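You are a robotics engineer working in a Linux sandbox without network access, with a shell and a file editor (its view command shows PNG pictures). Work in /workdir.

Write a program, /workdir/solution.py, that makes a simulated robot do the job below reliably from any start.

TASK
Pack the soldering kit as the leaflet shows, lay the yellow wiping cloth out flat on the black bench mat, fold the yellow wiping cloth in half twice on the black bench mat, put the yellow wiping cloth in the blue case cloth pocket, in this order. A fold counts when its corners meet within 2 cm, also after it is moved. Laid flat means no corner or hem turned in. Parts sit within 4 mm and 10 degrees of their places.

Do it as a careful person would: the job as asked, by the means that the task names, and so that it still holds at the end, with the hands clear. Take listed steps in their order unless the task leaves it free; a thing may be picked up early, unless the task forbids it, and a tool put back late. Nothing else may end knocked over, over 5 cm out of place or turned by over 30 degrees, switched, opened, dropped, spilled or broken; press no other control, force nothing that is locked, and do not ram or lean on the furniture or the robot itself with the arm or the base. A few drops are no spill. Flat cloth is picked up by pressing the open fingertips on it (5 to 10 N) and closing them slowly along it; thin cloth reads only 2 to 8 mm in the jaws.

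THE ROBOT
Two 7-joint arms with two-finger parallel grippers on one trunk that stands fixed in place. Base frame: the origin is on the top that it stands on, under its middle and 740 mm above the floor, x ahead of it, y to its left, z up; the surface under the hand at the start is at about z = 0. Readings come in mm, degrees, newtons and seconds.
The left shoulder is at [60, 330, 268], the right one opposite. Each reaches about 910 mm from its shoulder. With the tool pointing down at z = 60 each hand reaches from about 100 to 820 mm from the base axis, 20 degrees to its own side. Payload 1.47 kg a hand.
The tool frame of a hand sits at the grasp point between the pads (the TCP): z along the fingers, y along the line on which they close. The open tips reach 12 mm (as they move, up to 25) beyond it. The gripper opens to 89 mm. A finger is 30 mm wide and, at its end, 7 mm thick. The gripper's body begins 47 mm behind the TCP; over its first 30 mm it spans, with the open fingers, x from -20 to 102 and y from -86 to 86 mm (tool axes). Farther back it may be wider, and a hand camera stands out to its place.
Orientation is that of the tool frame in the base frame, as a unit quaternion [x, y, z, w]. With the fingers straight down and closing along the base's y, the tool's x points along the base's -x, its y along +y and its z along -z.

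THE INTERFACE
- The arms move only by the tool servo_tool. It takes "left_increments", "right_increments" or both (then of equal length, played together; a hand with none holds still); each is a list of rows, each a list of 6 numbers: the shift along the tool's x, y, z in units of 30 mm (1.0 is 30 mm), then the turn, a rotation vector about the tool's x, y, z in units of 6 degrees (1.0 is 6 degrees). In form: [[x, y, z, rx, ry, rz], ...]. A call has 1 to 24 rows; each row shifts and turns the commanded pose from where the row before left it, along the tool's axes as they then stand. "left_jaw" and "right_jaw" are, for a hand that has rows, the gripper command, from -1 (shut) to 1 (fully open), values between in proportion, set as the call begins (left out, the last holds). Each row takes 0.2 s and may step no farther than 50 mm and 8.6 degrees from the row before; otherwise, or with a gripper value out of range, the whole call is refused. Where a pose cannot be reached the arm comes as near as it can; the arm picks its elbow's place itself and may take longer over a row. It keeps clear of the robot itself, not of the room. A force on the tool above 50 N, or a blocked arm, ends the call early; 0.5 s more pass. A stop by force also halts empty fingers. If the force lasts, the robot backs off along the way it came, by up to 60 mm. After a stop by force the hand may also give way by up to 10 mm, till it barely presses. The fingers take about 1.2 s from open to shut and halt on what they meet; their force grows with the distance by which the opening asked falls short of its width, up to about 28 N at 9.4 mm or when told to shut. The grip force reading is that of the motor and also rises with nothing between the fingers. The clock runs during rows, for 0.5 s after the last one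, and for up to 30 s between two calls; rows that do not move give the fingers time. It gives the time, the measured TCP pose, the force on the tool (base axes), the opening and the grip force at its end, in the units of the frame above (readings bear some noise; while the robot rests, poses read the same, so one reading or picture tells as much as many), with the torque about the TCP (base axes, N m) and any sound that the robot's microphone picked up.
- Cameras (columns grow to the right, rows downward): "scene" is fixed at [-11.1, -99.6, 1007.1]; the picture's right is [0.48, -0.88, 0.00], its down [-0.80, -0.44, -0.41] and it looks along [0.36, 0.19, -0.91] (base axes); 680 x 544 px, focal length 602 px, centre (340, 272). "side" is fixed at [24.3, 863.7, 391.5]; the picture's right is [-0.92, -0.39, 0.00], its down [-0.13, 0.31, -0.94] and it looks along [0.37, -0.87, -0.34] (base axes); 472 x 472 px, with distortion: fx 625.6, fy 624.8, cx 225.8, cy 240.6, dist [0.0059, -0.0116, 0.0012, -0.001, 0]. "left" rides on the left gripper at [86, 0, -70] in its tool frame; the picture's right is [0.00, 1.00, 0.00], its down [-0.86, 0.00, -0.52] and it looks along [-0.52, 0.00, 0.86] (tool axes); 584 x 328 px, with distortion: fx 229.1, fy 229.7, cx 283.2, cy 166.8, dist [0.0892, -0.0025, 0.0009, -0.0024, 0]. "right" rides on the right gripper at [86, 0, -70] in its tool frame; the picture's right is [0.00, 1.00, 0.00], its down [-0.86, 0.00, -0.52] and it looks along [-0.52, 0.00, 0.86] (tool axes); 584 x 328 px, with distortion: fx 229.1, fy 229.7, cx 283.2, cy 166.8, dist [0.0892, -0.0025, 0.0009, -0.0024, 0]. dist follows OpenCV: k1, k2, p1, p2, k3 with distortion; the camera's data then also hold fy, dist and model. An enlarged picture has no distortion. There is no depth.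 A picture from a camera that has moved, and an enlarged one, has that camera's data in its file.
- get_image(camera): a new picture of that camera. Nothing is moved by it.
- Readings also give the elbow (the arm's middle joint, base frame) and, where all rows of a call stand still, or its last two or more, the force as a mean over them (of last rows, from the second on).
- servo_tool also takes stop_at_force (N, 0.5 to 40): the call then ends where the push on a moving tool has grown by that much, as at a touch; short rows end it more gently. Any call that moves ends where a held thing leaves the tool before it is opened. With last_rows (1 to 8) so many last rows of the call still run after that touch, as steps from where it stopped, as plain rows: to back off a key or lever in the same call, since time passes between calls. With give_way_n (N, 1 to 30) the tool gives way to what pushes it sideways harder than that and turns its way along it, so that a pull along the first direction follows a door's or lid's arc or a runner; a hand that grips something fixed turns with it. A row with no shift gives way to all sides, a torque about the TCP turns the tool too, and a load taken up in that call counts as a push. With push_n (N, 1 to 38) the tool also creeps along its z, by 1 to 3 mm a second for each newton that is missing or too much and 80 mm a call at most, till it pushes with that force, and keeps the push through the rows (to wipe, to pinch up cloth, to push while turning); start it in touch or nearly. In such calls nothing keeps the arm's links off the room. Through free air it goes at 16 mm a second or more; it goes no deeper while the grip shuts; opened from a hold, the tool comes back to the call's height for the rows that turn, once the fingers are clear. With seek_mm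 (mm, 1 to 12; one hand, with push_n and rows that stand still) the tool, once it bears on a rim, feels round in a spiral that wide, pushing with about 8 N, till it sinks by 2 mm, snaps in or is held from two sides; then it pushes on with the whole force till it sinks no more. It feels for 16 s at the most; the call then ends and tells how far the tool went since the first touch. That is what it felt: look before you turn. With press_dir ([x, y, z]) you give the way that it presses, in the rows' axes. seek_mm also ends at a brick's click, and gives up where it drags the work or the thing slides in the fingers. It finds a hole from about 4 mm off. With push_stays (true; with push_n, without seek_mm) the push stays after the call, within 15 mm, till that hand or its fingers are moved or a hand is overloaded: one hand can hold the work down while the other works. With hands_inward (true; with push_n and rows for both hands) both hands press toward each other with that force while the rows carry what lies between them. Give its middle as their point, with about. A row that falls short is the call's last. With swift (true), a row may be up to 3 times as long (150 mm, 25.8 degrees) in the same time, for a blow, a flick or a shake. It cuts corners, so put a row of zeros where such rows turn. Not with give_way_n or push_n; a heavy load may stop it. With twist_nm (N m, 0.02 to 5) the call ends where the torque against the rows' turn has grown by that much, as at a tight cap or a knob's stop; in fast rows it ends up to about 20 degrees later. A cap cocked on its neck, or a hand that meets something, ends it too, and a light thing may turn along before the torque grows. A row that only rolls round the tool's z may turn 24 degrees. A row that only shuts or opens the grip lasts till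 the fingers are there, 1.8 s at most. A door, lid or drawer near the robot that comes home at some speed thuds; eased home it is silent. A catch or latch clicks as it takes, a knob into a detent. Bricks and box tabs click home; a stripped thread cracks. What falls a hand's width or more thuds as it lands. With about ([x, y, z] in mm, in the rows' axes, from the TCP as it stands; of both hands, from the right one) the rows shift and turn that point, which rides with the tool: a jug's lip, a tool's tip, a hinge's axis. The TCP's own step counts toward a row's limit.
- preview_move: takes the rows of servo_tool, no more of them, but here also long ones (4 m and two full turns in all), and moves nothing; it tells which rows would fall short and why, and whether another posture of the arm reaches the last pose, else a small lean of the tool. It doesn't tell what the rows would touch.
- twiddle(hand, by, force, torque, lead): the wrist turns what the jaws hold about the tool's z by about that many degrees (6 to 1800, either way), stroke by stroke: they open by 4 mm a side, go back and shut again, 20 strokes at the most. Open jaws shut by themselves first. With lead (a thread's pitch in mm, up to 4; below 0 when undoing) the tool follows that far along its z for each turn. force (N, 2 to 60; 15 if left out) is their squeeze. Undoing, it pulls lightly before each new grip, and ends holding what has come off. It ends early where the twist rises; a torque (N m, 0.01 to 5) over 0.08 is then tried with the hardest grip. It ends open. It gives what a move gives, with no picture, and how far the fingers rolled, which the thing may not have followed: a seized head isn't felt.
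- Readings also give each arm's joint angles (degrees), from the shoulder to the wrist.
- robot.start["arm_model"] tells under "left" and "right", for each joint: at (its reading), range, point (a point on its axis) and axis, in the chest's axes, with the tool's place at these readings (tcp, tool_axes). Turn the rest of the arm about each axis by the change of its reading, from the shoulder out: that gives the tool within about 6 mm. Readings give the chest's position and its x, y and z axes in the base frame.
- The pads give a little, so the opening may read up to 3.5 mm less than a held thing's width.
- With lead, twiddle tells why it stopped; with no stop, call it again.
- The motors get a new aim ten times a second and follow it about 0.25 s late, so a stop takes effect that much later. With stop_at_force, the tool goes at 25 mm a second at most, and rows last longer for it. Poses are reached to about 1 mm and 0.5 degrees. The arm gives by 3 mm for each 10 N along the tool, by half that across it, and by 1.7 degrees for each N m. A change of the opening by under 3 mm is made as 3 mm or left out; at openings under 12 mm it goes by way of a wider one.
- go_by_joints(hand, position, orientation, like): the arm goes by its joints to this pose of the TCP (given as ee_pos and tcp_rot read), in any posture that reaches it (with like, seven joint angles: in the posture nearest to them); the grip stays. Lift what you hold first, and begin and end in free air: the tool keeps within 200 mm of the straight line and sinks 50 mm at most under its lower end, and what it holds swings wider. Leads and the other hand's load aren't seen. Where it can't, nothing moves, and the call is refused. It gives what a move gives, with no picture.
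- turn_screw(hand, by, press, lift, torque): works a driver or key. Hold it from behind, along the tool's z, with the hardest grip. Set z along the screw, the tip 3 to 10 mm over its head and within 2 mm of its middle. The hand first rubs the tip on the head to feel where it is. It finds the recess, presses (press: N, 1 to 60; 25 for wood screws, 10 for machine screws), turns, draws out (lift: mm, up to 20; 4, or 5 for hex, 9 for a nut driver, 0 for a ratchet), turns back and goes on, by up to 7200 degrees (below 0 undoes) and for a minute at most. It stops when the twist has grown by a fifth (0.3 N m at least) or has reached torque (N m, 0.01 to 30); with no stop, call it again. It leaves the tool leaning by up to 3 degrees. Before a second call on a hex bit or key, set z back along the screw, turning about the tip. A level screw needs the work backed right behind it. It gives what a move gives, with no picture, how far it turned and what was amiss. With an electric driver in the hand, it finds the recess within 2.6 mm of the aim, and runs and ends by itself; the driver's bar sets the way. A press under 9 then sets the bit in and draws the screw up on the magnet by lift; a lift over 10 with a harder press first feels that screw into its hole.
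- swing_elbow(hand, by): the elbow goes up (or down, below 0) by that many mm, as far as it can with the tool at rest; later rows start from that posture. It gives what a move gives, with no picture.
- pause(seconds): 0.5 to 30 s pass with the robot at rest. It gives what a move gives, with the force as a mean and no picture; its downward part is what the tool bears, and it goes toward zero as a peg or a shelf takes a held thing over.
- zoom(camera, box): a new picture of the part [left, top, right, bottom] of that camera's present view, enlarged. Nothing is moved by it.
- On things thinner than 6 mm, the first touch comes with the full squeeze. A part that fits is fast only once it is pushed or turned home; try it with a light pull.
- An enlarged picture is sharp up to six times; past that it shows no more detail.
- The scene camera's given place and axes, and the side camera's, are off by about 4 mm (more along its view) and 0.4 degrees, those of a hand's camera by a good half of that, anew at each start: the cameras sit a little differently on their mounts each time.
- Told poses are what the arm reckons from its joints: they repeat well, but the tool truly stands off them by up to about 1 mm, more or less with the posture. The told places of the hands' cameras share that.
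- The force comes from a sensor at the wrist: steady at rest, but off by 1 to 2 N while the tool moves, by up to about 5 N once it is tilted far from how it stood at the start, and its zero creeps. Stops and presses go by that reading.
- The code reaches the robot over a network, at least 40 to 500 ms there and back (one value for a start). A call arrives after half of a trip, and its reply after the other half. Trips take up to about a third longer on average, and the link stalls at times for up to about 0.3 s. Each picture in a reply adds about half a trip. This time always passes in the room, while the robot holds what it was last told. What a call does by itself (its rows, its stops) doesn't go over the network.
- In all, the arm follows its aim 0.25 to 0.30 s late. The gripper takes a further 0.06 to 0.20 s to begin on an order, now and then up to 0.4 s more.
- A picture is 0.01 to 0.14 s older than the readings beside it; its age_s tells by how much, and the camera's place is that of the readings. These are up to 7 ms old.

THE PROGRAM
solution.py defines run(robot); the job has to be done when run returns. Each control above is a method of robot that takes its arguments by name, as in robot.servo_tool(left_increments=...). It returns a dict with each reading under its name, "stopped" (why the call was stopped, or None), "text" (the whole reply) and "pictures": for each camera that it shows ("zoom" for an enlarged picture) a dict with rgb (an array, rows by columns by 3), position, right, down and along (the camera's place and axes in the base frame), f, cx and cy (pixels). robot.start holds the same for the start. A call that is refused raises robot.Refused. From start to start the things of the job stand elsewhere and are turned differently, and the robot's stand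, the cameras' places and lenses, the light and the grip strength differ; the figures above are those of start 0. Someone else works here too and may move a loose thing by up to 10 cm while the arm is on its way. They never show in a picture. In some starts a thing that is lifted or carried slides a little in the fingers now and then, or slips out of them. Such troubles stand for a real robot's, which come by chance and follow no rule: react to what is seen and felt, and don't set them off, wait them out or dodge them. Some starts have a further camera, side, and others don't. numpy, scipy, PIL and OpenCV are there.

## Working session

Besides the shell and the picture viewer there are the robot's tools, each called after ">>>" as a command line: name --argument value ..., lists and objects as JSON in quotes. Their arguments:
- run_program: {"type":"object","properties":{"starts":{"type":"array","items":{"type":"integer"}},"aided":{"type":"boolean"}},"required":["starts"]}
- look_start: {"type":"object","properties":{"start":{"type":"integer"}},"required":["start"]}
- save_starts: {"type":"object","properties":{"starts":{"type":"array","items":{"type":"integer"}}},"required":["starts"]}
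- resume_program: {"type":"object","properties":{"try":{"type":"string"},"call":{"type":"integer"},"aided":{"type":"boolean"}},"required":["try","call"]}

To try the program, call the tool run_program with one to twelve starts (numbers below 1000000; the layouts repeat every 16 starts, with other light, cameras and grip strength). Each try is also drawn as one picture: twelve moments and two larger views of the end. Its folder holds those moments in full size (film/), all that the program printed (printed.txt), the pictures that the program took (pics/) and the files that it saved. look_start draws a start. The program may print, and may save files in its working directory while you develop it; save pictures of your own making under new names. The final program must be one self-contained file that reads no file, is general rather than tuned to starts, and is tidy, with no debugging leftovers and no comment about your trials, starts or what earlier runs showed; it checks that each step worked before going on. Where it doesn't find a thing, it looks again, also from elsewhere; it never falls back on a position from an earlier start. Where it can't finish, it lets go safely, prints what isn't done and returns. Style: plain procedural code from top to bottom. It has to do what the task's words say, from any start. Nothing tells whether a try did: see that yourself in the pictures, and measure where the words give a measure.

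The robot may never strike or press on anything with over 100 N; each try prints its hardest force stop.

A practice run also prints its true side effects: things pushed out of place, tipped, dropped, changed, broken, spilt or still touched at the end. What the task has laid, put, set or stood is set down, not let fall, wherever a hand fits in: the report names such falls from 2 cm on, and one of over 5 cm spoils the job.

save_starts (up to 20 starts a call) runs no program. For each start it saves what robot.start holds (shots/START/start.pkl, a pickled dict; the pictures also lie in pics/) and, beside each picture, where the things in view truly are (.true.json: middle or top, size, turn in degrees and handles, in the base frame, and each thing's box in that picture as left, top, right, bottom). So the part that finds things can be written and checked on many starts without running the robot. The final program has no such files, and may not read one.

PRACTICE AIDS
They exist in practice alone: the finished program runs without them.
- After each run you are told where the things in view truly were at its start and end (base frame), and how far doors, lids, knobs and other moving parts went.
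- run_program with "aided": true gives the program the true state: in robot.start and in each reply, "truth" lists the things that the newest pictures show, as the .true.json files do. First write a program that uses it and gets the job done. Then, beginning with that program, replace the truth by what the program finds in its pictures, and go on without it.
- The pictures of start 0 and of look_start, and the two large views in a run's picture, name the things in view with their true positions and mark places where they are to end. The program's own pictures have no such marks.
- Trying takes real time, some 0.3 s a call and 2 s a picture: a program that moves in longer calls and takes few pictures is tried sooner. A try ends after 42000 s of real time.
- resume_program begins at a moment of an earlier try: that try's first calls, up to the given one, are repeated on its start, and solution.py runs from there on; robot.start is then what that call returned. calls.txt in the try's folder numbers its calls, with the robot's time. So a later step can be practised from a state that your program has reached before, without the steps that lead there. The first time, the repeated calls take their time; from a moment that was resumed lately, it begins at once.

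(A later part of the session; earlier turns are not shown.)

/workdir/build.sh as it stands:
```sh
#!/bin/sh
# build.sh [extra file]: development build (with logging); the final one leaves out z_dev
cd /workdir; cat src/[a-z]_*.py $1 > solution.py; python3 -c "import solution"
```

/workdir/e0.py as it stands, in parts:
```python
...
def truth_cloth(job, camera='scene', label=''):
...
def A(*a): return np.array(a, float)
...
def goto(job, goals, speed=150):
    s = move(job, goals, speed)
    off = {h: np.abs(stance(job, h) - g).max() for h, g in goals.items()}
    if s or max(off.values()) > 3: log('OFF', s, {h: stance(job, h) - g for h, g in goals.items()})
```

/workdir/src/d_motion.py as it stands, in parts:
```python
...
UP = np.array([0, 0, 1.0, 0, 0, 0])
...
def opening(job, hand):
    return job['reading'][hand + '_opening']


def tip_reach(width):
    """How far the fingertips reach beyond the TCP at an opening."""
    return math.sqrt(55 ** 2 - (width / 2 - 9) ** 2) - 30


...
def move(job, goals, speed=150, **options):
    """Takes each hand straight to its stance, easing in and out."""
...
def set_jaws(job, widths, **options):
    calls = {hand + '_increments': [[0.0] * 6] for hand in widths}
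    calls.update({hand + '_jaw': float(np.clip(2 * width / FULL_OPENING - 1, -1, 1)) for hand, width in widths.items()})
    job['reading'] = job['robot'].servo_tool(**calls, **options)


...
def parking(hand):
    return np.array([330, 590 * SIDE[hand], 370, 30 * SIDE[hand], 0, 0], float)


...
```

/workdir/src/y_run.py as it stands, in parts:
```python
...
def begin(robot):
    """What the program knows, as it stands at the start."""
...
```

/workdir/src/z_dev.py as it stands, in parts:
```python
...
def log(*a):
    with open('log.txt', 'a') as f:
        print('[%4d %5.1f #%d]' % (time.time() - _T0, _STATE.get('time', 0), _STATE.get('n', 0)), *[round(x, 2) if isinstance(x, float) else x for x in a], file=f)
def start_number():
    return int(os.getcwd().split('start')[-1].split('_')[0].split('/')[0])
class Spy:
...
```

View /workdir/v/m.png

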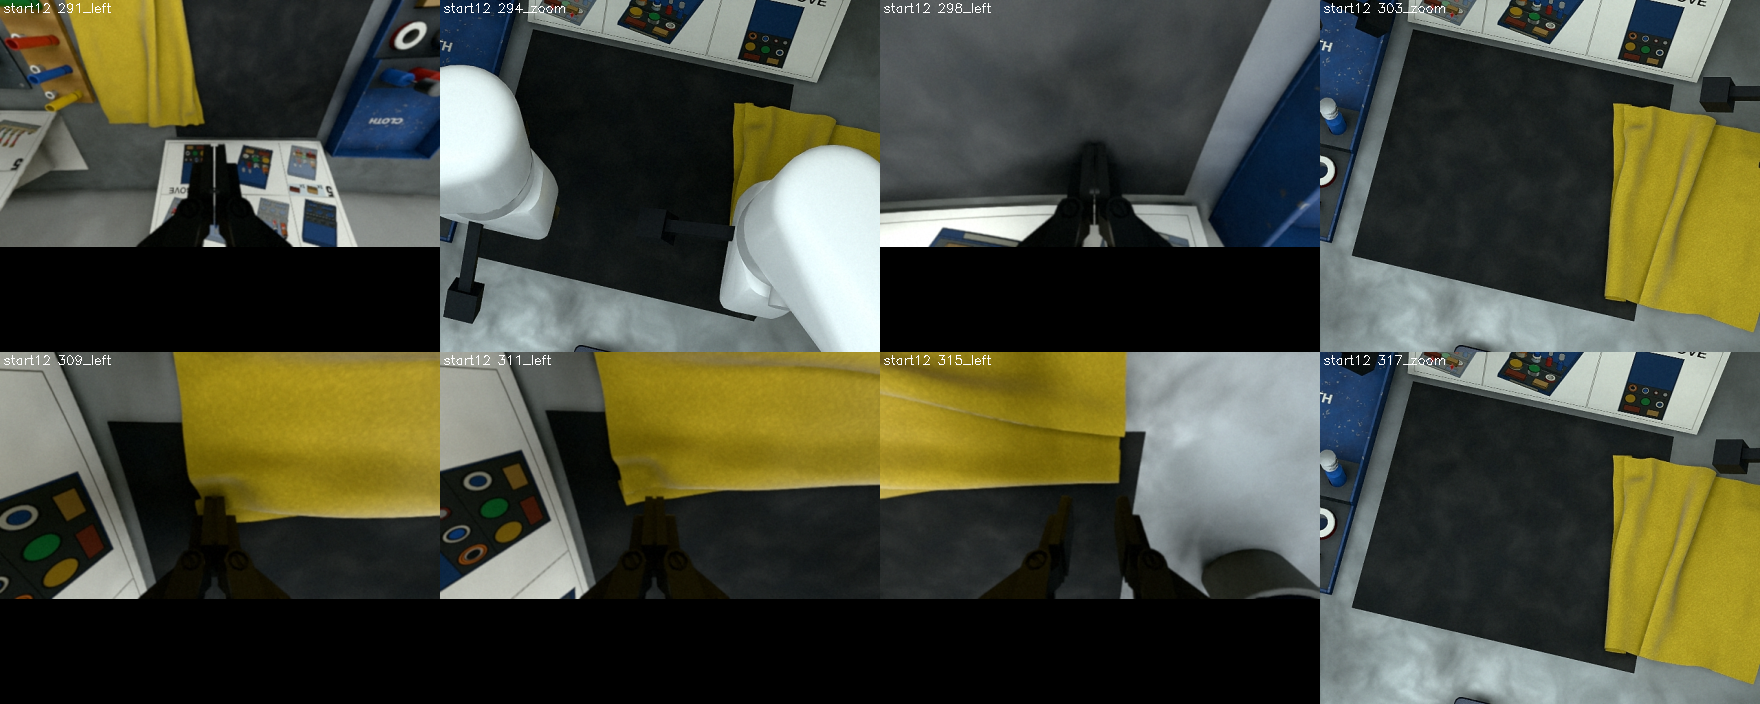

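```bash
cd /workdir
cat > e5.py <<'E'
def run(robot):
    job = begin(Spy(robot)); robot = job['robot']
    v = (start_number() // 16) % 6
    tests = [[(0, 16, 7, 45), (0, 20, 7, 45), (0, 24, 7, 45), (0, 28, 7, 45), (0, 20, 10, 45)],
             [(0, 20, 7, 17), (0, 24, 7, 19), (0, 28, 7, 21), (0, 34, 7, 24), (0, 24, 10, 19)],
             [(0, 24, 7, 8), (0, 30, 7, 11), (0, 36, 7, 14), (0, 44, 7, 18), (0, 30, 10, 11)],
             [(10, 32, 7, 24), (20, 32, 7, 24), (-10, 32, 7, 24), (-20, 32, 7, 24), (5, 32, 7, 24)],
             [(0, 30, 7, 0), (0, 36, 7, 3), (0, 44, 7, 5), (0, 44, 7, 12), (0, 56, 7, 5)],
             [(0, 30, 5, 23), (0, 30, 10, 23), (0, 30, 7, 15), (0, 36, 7, 21), (0, 30, 7, 23)]][v]
    h = 'right'
    move(job, {'left': parking('left')}, 220)
    c = np.array([t for t in robot.start['truth'] if t['name'] == 'yellow wiping cloth'][0]['own_corners'])
    for tilt, W, F, d in tests:
        set_jaws(job, {h: W})
        tip = tip_reach(W); s, co = np.sin(np.radians(tilt)), np.cos(np.radians(tilt))
        low = A(c[2][0] + 1 - d, c[2][1] + 45 - tip * s, tip * co + 15 * abs(s) + 5, -90, tilt, 0)
        goto(job, {h: low + 30 * UP}); goto(job, {h: low})
        job['reading'] = robot.servo_tool(right_increments=[[0.] * 6] * 4, push_n=F)
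        f0, t0 = job['reading']['right_force'][2], job['reading']['time']
        job['reading'] = robot.servo_tool(right_increments=[[0.] * 6] * 2, push_n=F, right_jaw=-1.)
        o1, t1 = opening(job, h), job['reading']['time']
        s1 = move(job, {h: low + 35 * UP}, 60)
        log('test', (tilt, W, F, d), 'F0', f0, 'dt', t1 - t0, 'open', o1, opening(job, h), job['reading']['right_grasp_force'], bool(s1))
        truth_cloth(job, h, ' up')
        move(job, {h: low}, 60)
        set_jaws(job, {h: 36})
        goto(job, {h: low + 40 * UP})
        c = truth_cloth(job, h, ' released')
E
cat e0.py e5.py > /tmp/e.py; ./build.sh /tmp/e.py
```

```text
(no output)
```

>>> run_program --starts '[0,16,32,48,64,80]' --aided true

```text
start 0: the program ran to its end; ended at 97 s after 56 calls; force stops 0; side effects: none; picture: runs/014_start0/film.png
truly, at the start (base frame, mm): orange gas can middle [416.0, -84.0, 55.0], turned -84.0 degrees; heat gel bottle middle [418.0, 152.0, 40.0], turned -45.0 degrees; red fitting brush middle [262.0, 80.0, 13.0], turned -93.0 degrees; blue fitting brush middle [235.0, 25.0, 13.0], turned -85.0 degrees; small flux tin middle [388.0, 42.0, 18.0], turned 101.0 degrees; green solder reel middle [335.0, 143.0, 23.0], turned 116.0 degrees; red tape spool middle [408.0, -26.0, 14.0], turned -177.0 degrees; brown abrasive block middle [288.0, -53.0, 15.0], turned -81.0 degrees; small olive box middle [221.0, 145.0, 16.0], turned 37.0 degrees; yellow wiping cloth middle [309.0, -221.0, 6.0], its own corners [[175.0, -148.0, 3.0], [168.0, -327.0, 1.0], [441.0, -354.0, 1.0], [446.0, -119.0, 4.0]], 64% lying open; black bench mat top [322.0, 0.0, 2.0], turned 90.0 degrees; blue case cloth pocket top [431.0, 330.0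, 4.0], turned 90.0 degrees; soldering kit leaflet middle [595.0, -10.0, 133.0], turned -90.0 degrees; yellow pipe tail middle [363.0, -386.0, 49.0], turned 90.0 degrees; blue pipe tail middle [311.0, -386.0, 49.0], turned 90.0 degrees; blue soldering case middle [345.0, 330.0, 19.0], turned -90.0 degrees
truly, at the end (base frame, mm): orange gas can middle [416.0, -84.0, 55.0], turned -84.0 degrees; heat gel bottle middle [418.0, 152.0, 40.0], turned -45.0 degrees; red fitting brush middle [262.0, 80.0, 13.0], turned -93.0 degrees; blue fitting brush middle [235.0, 25.0, 13.0], turned -85.0 degrees; small flux tin middle [388.0, 42.0, 18.0], turned 101.0 degrees; green solder reel middle [335.0, 143.0, 23.0], turned 116.0 degrees; red tape spool middle [408.0, -26.0, 14.0], turned -177.0 degrees; brown abrasive block middle [288.0, -53.0, 15.0], turned -81.0 degrees; small olive box middle [221.0, 145.0, 16.0], turned 37.0 degrees; yellow wiping cloth middle [324.0, -230.0, 6.0], its own corners [[175.0, -148.0, 3.0], [213.0, -365.0, 5.0], [455.0, -367.0, 4.0], [446.0, -119.0, 4.0]], 66% lying open; black bench mat top [322.0, 0.0, 2.0], turned 90.0 degrees; blue case cloth pocket top [431.0, 330.0, 4.0], turned 90.0 degrees; yellow pipe tail middle [363.0, -386.0, 49.0], turned 90.0 degrees; blue pipe tail middle [311.0, -386.0, 49.0], turned 90.0 degrees; white pipe liner middle [363.0, -434.0, 17.0], turned 90.0 degrees; white pipe liner middle [311.0, -434.0, 17.0], turned 90.0 degrees

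start 16: the program ran to its end; ended at 111 s after 56 calls; force stops 0; side effects: none; picture: runs/014_start16/film.png
truly, at the start (base frame, mm): orange gas can middle [416.0, -84.0, 55.0], turned -84.0 degrees; heat gel bottle middle [418.0, 152.0, 40.0], turned -45.0 degrees; red fitting brush middle [262.0, 80.0, 13.0], turned -93.0 degrees; blue fitting brush middle [235.0, 25.0, 13.0], turned -85.0 degrees; small flux tin middle [388.0, 42.0, 18.0], turned 101.0 degrees; green solder reel middle [335.0, 143.0, 23.0], turned 116.0 degrees; red tape spool middle [408.0, -26.0, 14.0], turned -177.0 degrees; brown abrasive block middle [288.0, -53.0, 15.0], turned -81.0 degrees; small olive box middle [221.0, 145.0, 16.0], turned 37.0 degrees; yellow wiping cloth middle [309.0, -221.0, 6.0], its own corners [[175.0, -148.0, 3.0], [168.0, -327.0, 1.0], [441.0, -354.0, 1.0], [446.0, -119.0, 4.0]], 64% lying open; black bench mat top [322.0, 0.0, 2.0], turned 90.0 degrees; blue case cloth pocket top [431.0, 330.0, 4.0], turned 90.0 degrees; yellow pipe tail middle [363.0, -386.0, 49.0], turned 90.0 degrees; blue pipe tail middle [311.0, -386.0, 49.0], turned 90.0 degrees; soldering kit leaflet middle [595.0, -10.0, 133.0], turned -90.0 degrees; red pipe tail middle [259.0, -386.0, 49.0], turned 90.0 degrees
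truly, at the end (base frame, mm): orange gas can middle [416.0, -84.0, 55.0], turned -84.0 degrees; heat gel bottle middle [418.0, 152.0, 40.0], turned -45.0 degrees; red fitting brush middle [262.0, 80.0, 13.0], turned -93.0 degrees; blue fitting brush middle [235.0, 25.0, 13.0], turned -85.0 degrees; small flux tin middle [388.0, 42.0, 18.0], turned 101.0 degrees; green solder reel middle [335.0, 143.0, 23.0], turned 116.0 degrees; red tape spool middle [408.0, -26.0, 14.0], turned -177.0 degrees; brown abrasive block middle [288.0, -53.0, 15.0], turned -81.0 degrees; small olive box middle [221.0, 145.0, 16.0], turned 37.0 degrees; yellow wiping cloth middle [335.0, -233.0, 6.0], its own corners [[175.0, -148.0, 3.0], [223.0, -363.0, 1.0], [464.0, -364.0, 10.0], [446.0, -119.0, 3.0]], 67% lying open; black bench mat top [322.0, 0.0, 2.0], turned 90.0 degrees; blue case cloth pocket top [431.0, 330.0, 4.0], turned 90.0 degrees; yellow pipe tail middle [363.0, -386.0, 49.0], turned 90.0 degrees; white pipe liner middle [363.0, -434.0, 17.0], turned 90.0 degrees; blue pipe tail middle [311.0, -386.0, 49.0], turned 90.0 degrees; white pipe liner middle [311.0, -434.0, 17.0], turned 90.0 degrees

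start 32: the program ran to its end; ended at 85 s after 56 calls; force stops 0; side effects: none; picture: runs/014_start32/film.png
truly, at the start (base frame, mm): orange gas can middle [416.0, -84.0, 55.0], turned -84.0 degrees; heat gel bottle middle [418.0, 152.0, 40.0], turned -45.0 degrees; red fitting brush middle [262.0, 80.0, 13.0], turned -93.0 degrees; blue fitting brush middle [235.0, 25.0, 13.0], turned -85.0 degrees; small flux tin middle [388.0, 42.0, 18.0], turned 101.0 degrees; green solder reel middle [335.0, 143.0, 23.0], turned 116.0 degrees; red tape spool middle [408.0, -26.0, 14.0], turned -177.0 degrees; brown abrasive block middle [288.0, -53.0, 15.0], turned -81.0 degrees; small olive box middle [221.0, 145.0, 16.0], turned 37.0 degrees; yellow wiping cloth middle [309.0, -221.0, 6.0], its own corners [[175.0, -148.0, 3.0], [168.0, -327.0, 1.0], [441.0, -354.0, 1.0], [446.0, -119.0, 4.0]], 64% lying open; black bench mat top [322.0, 0.0, 2.0], turned 90.0 degrees; blue case cloth pocket top [431.0, 330.0, 4.0], turned 90.0 degrees; soldering kit leaflet middle [595.0, -10.0, 133.0], turned -90.0 degrees; yellow pipe tail middle [363.0, -386.0, 49.0], turned 90.0 degrees; blue pipe tail middle [311.0, -386.0, 49.0], turned 90.0 degrees; red pipe tail middle [259.0, -386.0, 49.0], turned 90.0 degrees
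truly, at the end (base frame, mm): orange gas can middle [416.0, -84.0, 55.0], turned -84.0 degrees; heat gel bottle middle [418.0, 152.0, 40.0], turned -45.0 degrees; red fitting brush middle [262.0, 80.0, 13.0], turned -93.0 degrees; blue fitting brush middle [235.0, 25.0, 13.0], turned -85.0 degrees; small flux tin middle [388.0, 42.0, 18.0], turned 101.0 degrees; green solder reel middle [335.0, 143.0, 23.0], turned 116.0 degrees; red tape spool middle [408.0, -26.0, 14.0], turned -177.0 degrees; brown abrasive block middle [288.0, -53.0, 15.0], turned -81.0 degrees; small olive box middle [221.0, 145.0, 16.0], turned 37.0 degrees; yellow wiping cloth middle [349.0, -232.0, 5.0], its own corners [[176.0, -147.0, 3.0], [244.0, -365.0, 5.0], [518.0, -342.0, 1.0], [446.0, -119.0, 4.0]], 71% lying open; black bench mat top [322.0, 0.0, 2.0], turned 90.0 degrees; blue case cloth pocket top [431.0, 330.0, 4.0], turned 90.0 degrees; yellow pipe tail middle [363.0, -386.0, 49.0], turned 90.0 degrees; white pipe liner middle [363.0, -434.0, 17.0], turned 90.0 degrees; blue pipe tail middle [311.0, -386.0, 49.0], turned 90.0 degrees; white pipe liner middle [311.0, -434.0, 17.0], turned 90.0 degrees

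start 48: the program ran to its end; ended at 93 s after 56 calls; force stops 0; side effects: none; picture: runs/014_start48/film.png
truly, at the start (base frame, mm): orange gas can middle [416.0, -84.0, 55.0], turned -84.0 degrees; heat gel bottle middle [418.0, 152.0, 40.0], turned -45.0 degrees; red fitting brush middle [262.0, 80.0, 13.0], turned -93.0 degrees; blue fitting brush middle [235.0, 25.0, 13.0], turned -85.0 degrees; small flux tin middle [388.0, 42.0, 18.0], turned 101.0 degrees; green solder reel middle [335.0, 143.0, 23.0], turned 116.0 degrees; red tape spool middle [408.0, -26.0, 14.0], turned -177.0 degrees; brown abrasive block middle [288.0, -53.0, 15.0], turned -81.0 degrees; small olive box middle [221.0, 145.0, 16.0], turned 37.0 degrees; yellow wiping cloth middle [309.0, -221.0, 6.0], its own corners [[175.0, -148.0, 3.0], [168.0, -327.0, 1.0], [441.0, -354.0, 1.0], [446.0, -119.0, 4.0]], 64% lying open; black bench mat top [322.0, 0.0, 2.0], turned 90.0 degrees; blue case cloth pocket top [431.0, 330.0, 4.0], turned 90.0 degrees; soldering kit leaflet middle [595.0, -10.0, 133.0], turned -90.0 degrees; yellow pipe tail middle [363.0, -386.0, 49.0], turned 90.0 degrees; blue pipe tail middle [311.0, -386.0, 49.0], turned 90.0 degrees; blue soldering case middle [345.0, 330.0, 19.0], turned -90.0 degrees
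truly, at the end (base frame, mm): orange gas can middle [416.0, -84.0, 55.0], turned -84.0 degrees; heat gel bottle middle [418.0, 152.0, 40.0], turned -45.0 degrees; red fitting brush middle [262.0, 80.0, 13.0], turned -93.0 degrees; blue fitting brush middle [235.0, 25.0, 13.0], turned -85.0 degrees; small flux tin middle [388.0, 42.0, 18.0], turned 101.0 degrees; green solder reel middle [335.0, 143.0, 23.0], turned 116.0 degrees; red tape spool middle [408.0, -26.0, 14.0], turned -177.0 degrees; brown abrasive block middle [288.0, -53.0, 15.0], turned -81.0 degrees; small olive box middle [221.0, 145.0, 16.0], turned 37.0 degrees; yellow wiping cloth middle [355.0, -234.0, 6.0], its own corners [[176.0, -150.0, 3.0], [271.0, -369.0, 22.0], [518.0, -332.0, 2.0], [446.0, -119.0, 3.0]], 68% lying open; black bench mat top [322.0, 0.0, 2.0], turned 90.0 degrees; blue case cloth pocket top [431.0, 330.0, 4.0], turned 90.0 degrees; yellow pipe tail middle [363.0, -386.0, 49.0], turned 90.0 degrees; white pipe liner middle [363.0, -434.0, 17.0], turned 90.0 degrees; blue pipe tail middle [311.0, -386.0, 49.0], turned 90.0 degrees; white pipe liner middle [311.0, -434.0, 17.0], turned 90.0 degrees

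start 64: the program ran to its end; ended at 77 s after 56 calls; force stops 0; side effects: none; picture: runs/014_start64/film.png
truly, at the start (base frame, mm): orange gas can middle [416.0, -84.0, 55.0], turned -84.0 degrees; heat gel bottle middle [418.0, 152.0, 40.0], turned -45.0 degrees; red fitting brush middle [262.0, 80.0, 13.0], turned -93.0 degrees; blue fitting brush middle [235.0, 25.0, 13.0], turned -85.0 degrees; small flux tin middle [388.0, 42.0, 18.0], turned 101.0 degrees; green solder reel middle [335.0, 143.0, 23.0], turned 116.0 degrees; red tape spool middle [408.0, -26.0, 14.0], turned -177.0 degrees; brown abrasive block middle [288.0, -53.0, 15.0], turned -81.0 degrees; small olive box middle [221.0, 145.0, 16.0], turned 37.0 degrees; yellow wiping cloth middle [309.0, -221.0, 6.0], its own corners [[175.0, -148.0, 3.0], [168.0, -327.0, 1.0], [441.0, -354.0, 1.0], [446.0, -119.0, 4.0]], 64% lying open; black bench mat top [322.0, 0.0, 2.0], turned 90.0 degrees; blue case cloth pocket top [431.0, 330.0, 4.0], turned 90.0 degrees; soldering kit leaflet middle [595.0, -10.0, 133.0], turned -90.0 degrees; blue soldering case middle [345.0, 330.0, 19.0], turned -90.0 degrees; yellow pipe tail middle [363.0, -386.0, 49.0], turned 90.0 degrees; blue pipe tail middle [311.0, -386.0, 49.0], turned 90.0 degrees
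truly, at the end (base frame, mm): orange gas can middle [416.0, -84.0, 55.0], turned -84.0 degrees; heat gel bottle middle [418.0, 152.0, 40.0], turned -45.0 degrees; red fitting brush middle [262.0, 80.0, 13.0], turned -93.0 degrees; blue fitting brush middle [235.0, 25.0, 13.0], turned -85.0 degrees; small flux tin middle [388.0, 42.0, 18.0], turned 101.0 degrees; green solder reel middle [335.0, 143.0, 23.0], turned 116.0 degrees; red tape spool middle [408.0, -26.0, 14.0], turned -177.0 degrees; brown abrasive block middle [288.0, -53.0, 15.0], turned -81.0 degrees; small olive box middle [221.0, 145.0, 16.0], turned 37.0 degrees; yellow wiping cloth middle [379.0, -240.0, 6.0], its own corners [[191.0, -168.0, 3.0], [283.0, -368.0, 18.0], [558.0, -353.0, 1.0], [446.0, -119.0, 3.0]], 71% lying open; black bench mat top [322.0, 0.0, 2.0], turned 90.0 degrees; blue case cloth pocket top [431.0, 330.0, 4.0], turned 90.0 degrees; yellow pipe tail middle [363.0, -386.0, 49.0], turned 90.0 degrees; white pipe liner middle [363.0, -434.0, 17.0], turned 90.0 degrees; blue pipe tail middle [311.0, -386.0, 49.0], turned 90.0 degrees; white pipe liner middle [311.0, -434.0, 17.0], turned 90.0 degrees

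start 80: the program ran to its end; ended at 94 s after 56 calls; force stops 0; side effects: none; picture: runs/014_start80/film.png
truly, at the start (base frame, mm): orange gas can middle [416.0, -84.0, 55.0], turned -84.0 degrees; heat gel bottle middle [418.0, 152.0, 40.0], turned -45.0 degrees; red fitting brush middle [262.0, 80.0, 13.0], turned -93.0 degrees; blue fitting brush middle [235.0, 25.0, 13.0], turned -85.0 degrees; small flux tin middle [388.0, 42.0, 18.0], turned 101.0 degrees; green solder reel middle [335.0, 143.0, 23.0], turned 116.0 degrees; red tape spool middle [408.0, -26.0, 14.0], turned -177.0 degrees; brown abrasive block middle [288.0, -53.0, 15.0], turned -81.0 degrees; small olive box middle [221.0, 144.0, 16.0], turned 37.0 degrees; yellow wiping cloth middle [309.0, -221.0, 6.0], its own corners [[175.0, -148.0, 3.0], [167.0, -327.0, 1.0], [441.0, -354.0, 1.0], [446.0, -120.0, 4.0]], 64% lying open; black bench mat top [322.0, 0.0, 2.0], turned 90.0 degrees; blue case cloth pocket top [431.0, 330.0, 4.0], turned 90.0 degrees; soldering kit leaflet middle [595.0, -10.0, 133.0], turned -90.0 degrees; yellow pipe tail middle [363.0, -386.0, 49.0], turned 90.0 degrees; blue pipe tail middle [311.0, -386.0, 49.0], turned 90.0 degrees; blue soldering case middle [345.0, 330.0, 19.0], turned -90.0 degrees
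truly, at the end (base frame, mm): orange gas can middle [416.0, -84.0, 55.0], turned -84.0 degrees; heat gel bottle middle [418.0, 152.0, 40.0], turned -45.0 degrees; red fitting brush middle [262.0, 80.0, 13.0], turned -93.0 degrees; blue fitting brush middle [235.0, 25.0, 13.0], turned -85.0 degrees; small flux tin middle [388.0, 42.0, 18.0], turned 101.0 degrees; green solder reel middle [335.0, 143.0, 23.0], turned 116.0 degrees; red tape spool middle [408.0, -26.0, 14.0], turned -177.0 degrees; brown abrasive block middle [288.0, -53.0, 15.0], turned -81.0 degrees; small olive box middle [221.0, 144.0, 16.0], turned 37.0 degrees; yellow wiping cloth middle [345.0, -234.0, 6.0], its own corners [[176.0, -148.0, 3.0], [240.0, -365.0, 4.0], [511.0, -345.0, 1.0], [446.0, -120.0, 3.0]], 70% lying open; black bench mat top [322.0, 0.0, 2.0], turned 90.0 degrees; blue case cloth pocket top [431.0, 330.0, 4.0], turned 90.0 degrees; yellow pipe tail middle [363.0, -386.0, 49.0], turned 90.0 degrees; white pipe liner middle [363.0, -434.0, 17.0], turned 90.0 degrees; blue pipe tail middle [311.0, -386.0, 49.0], turned 90.0 degrees; white pipe liner middle [311.0, -434.0, 17.0], turned 90.0 degrees
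```

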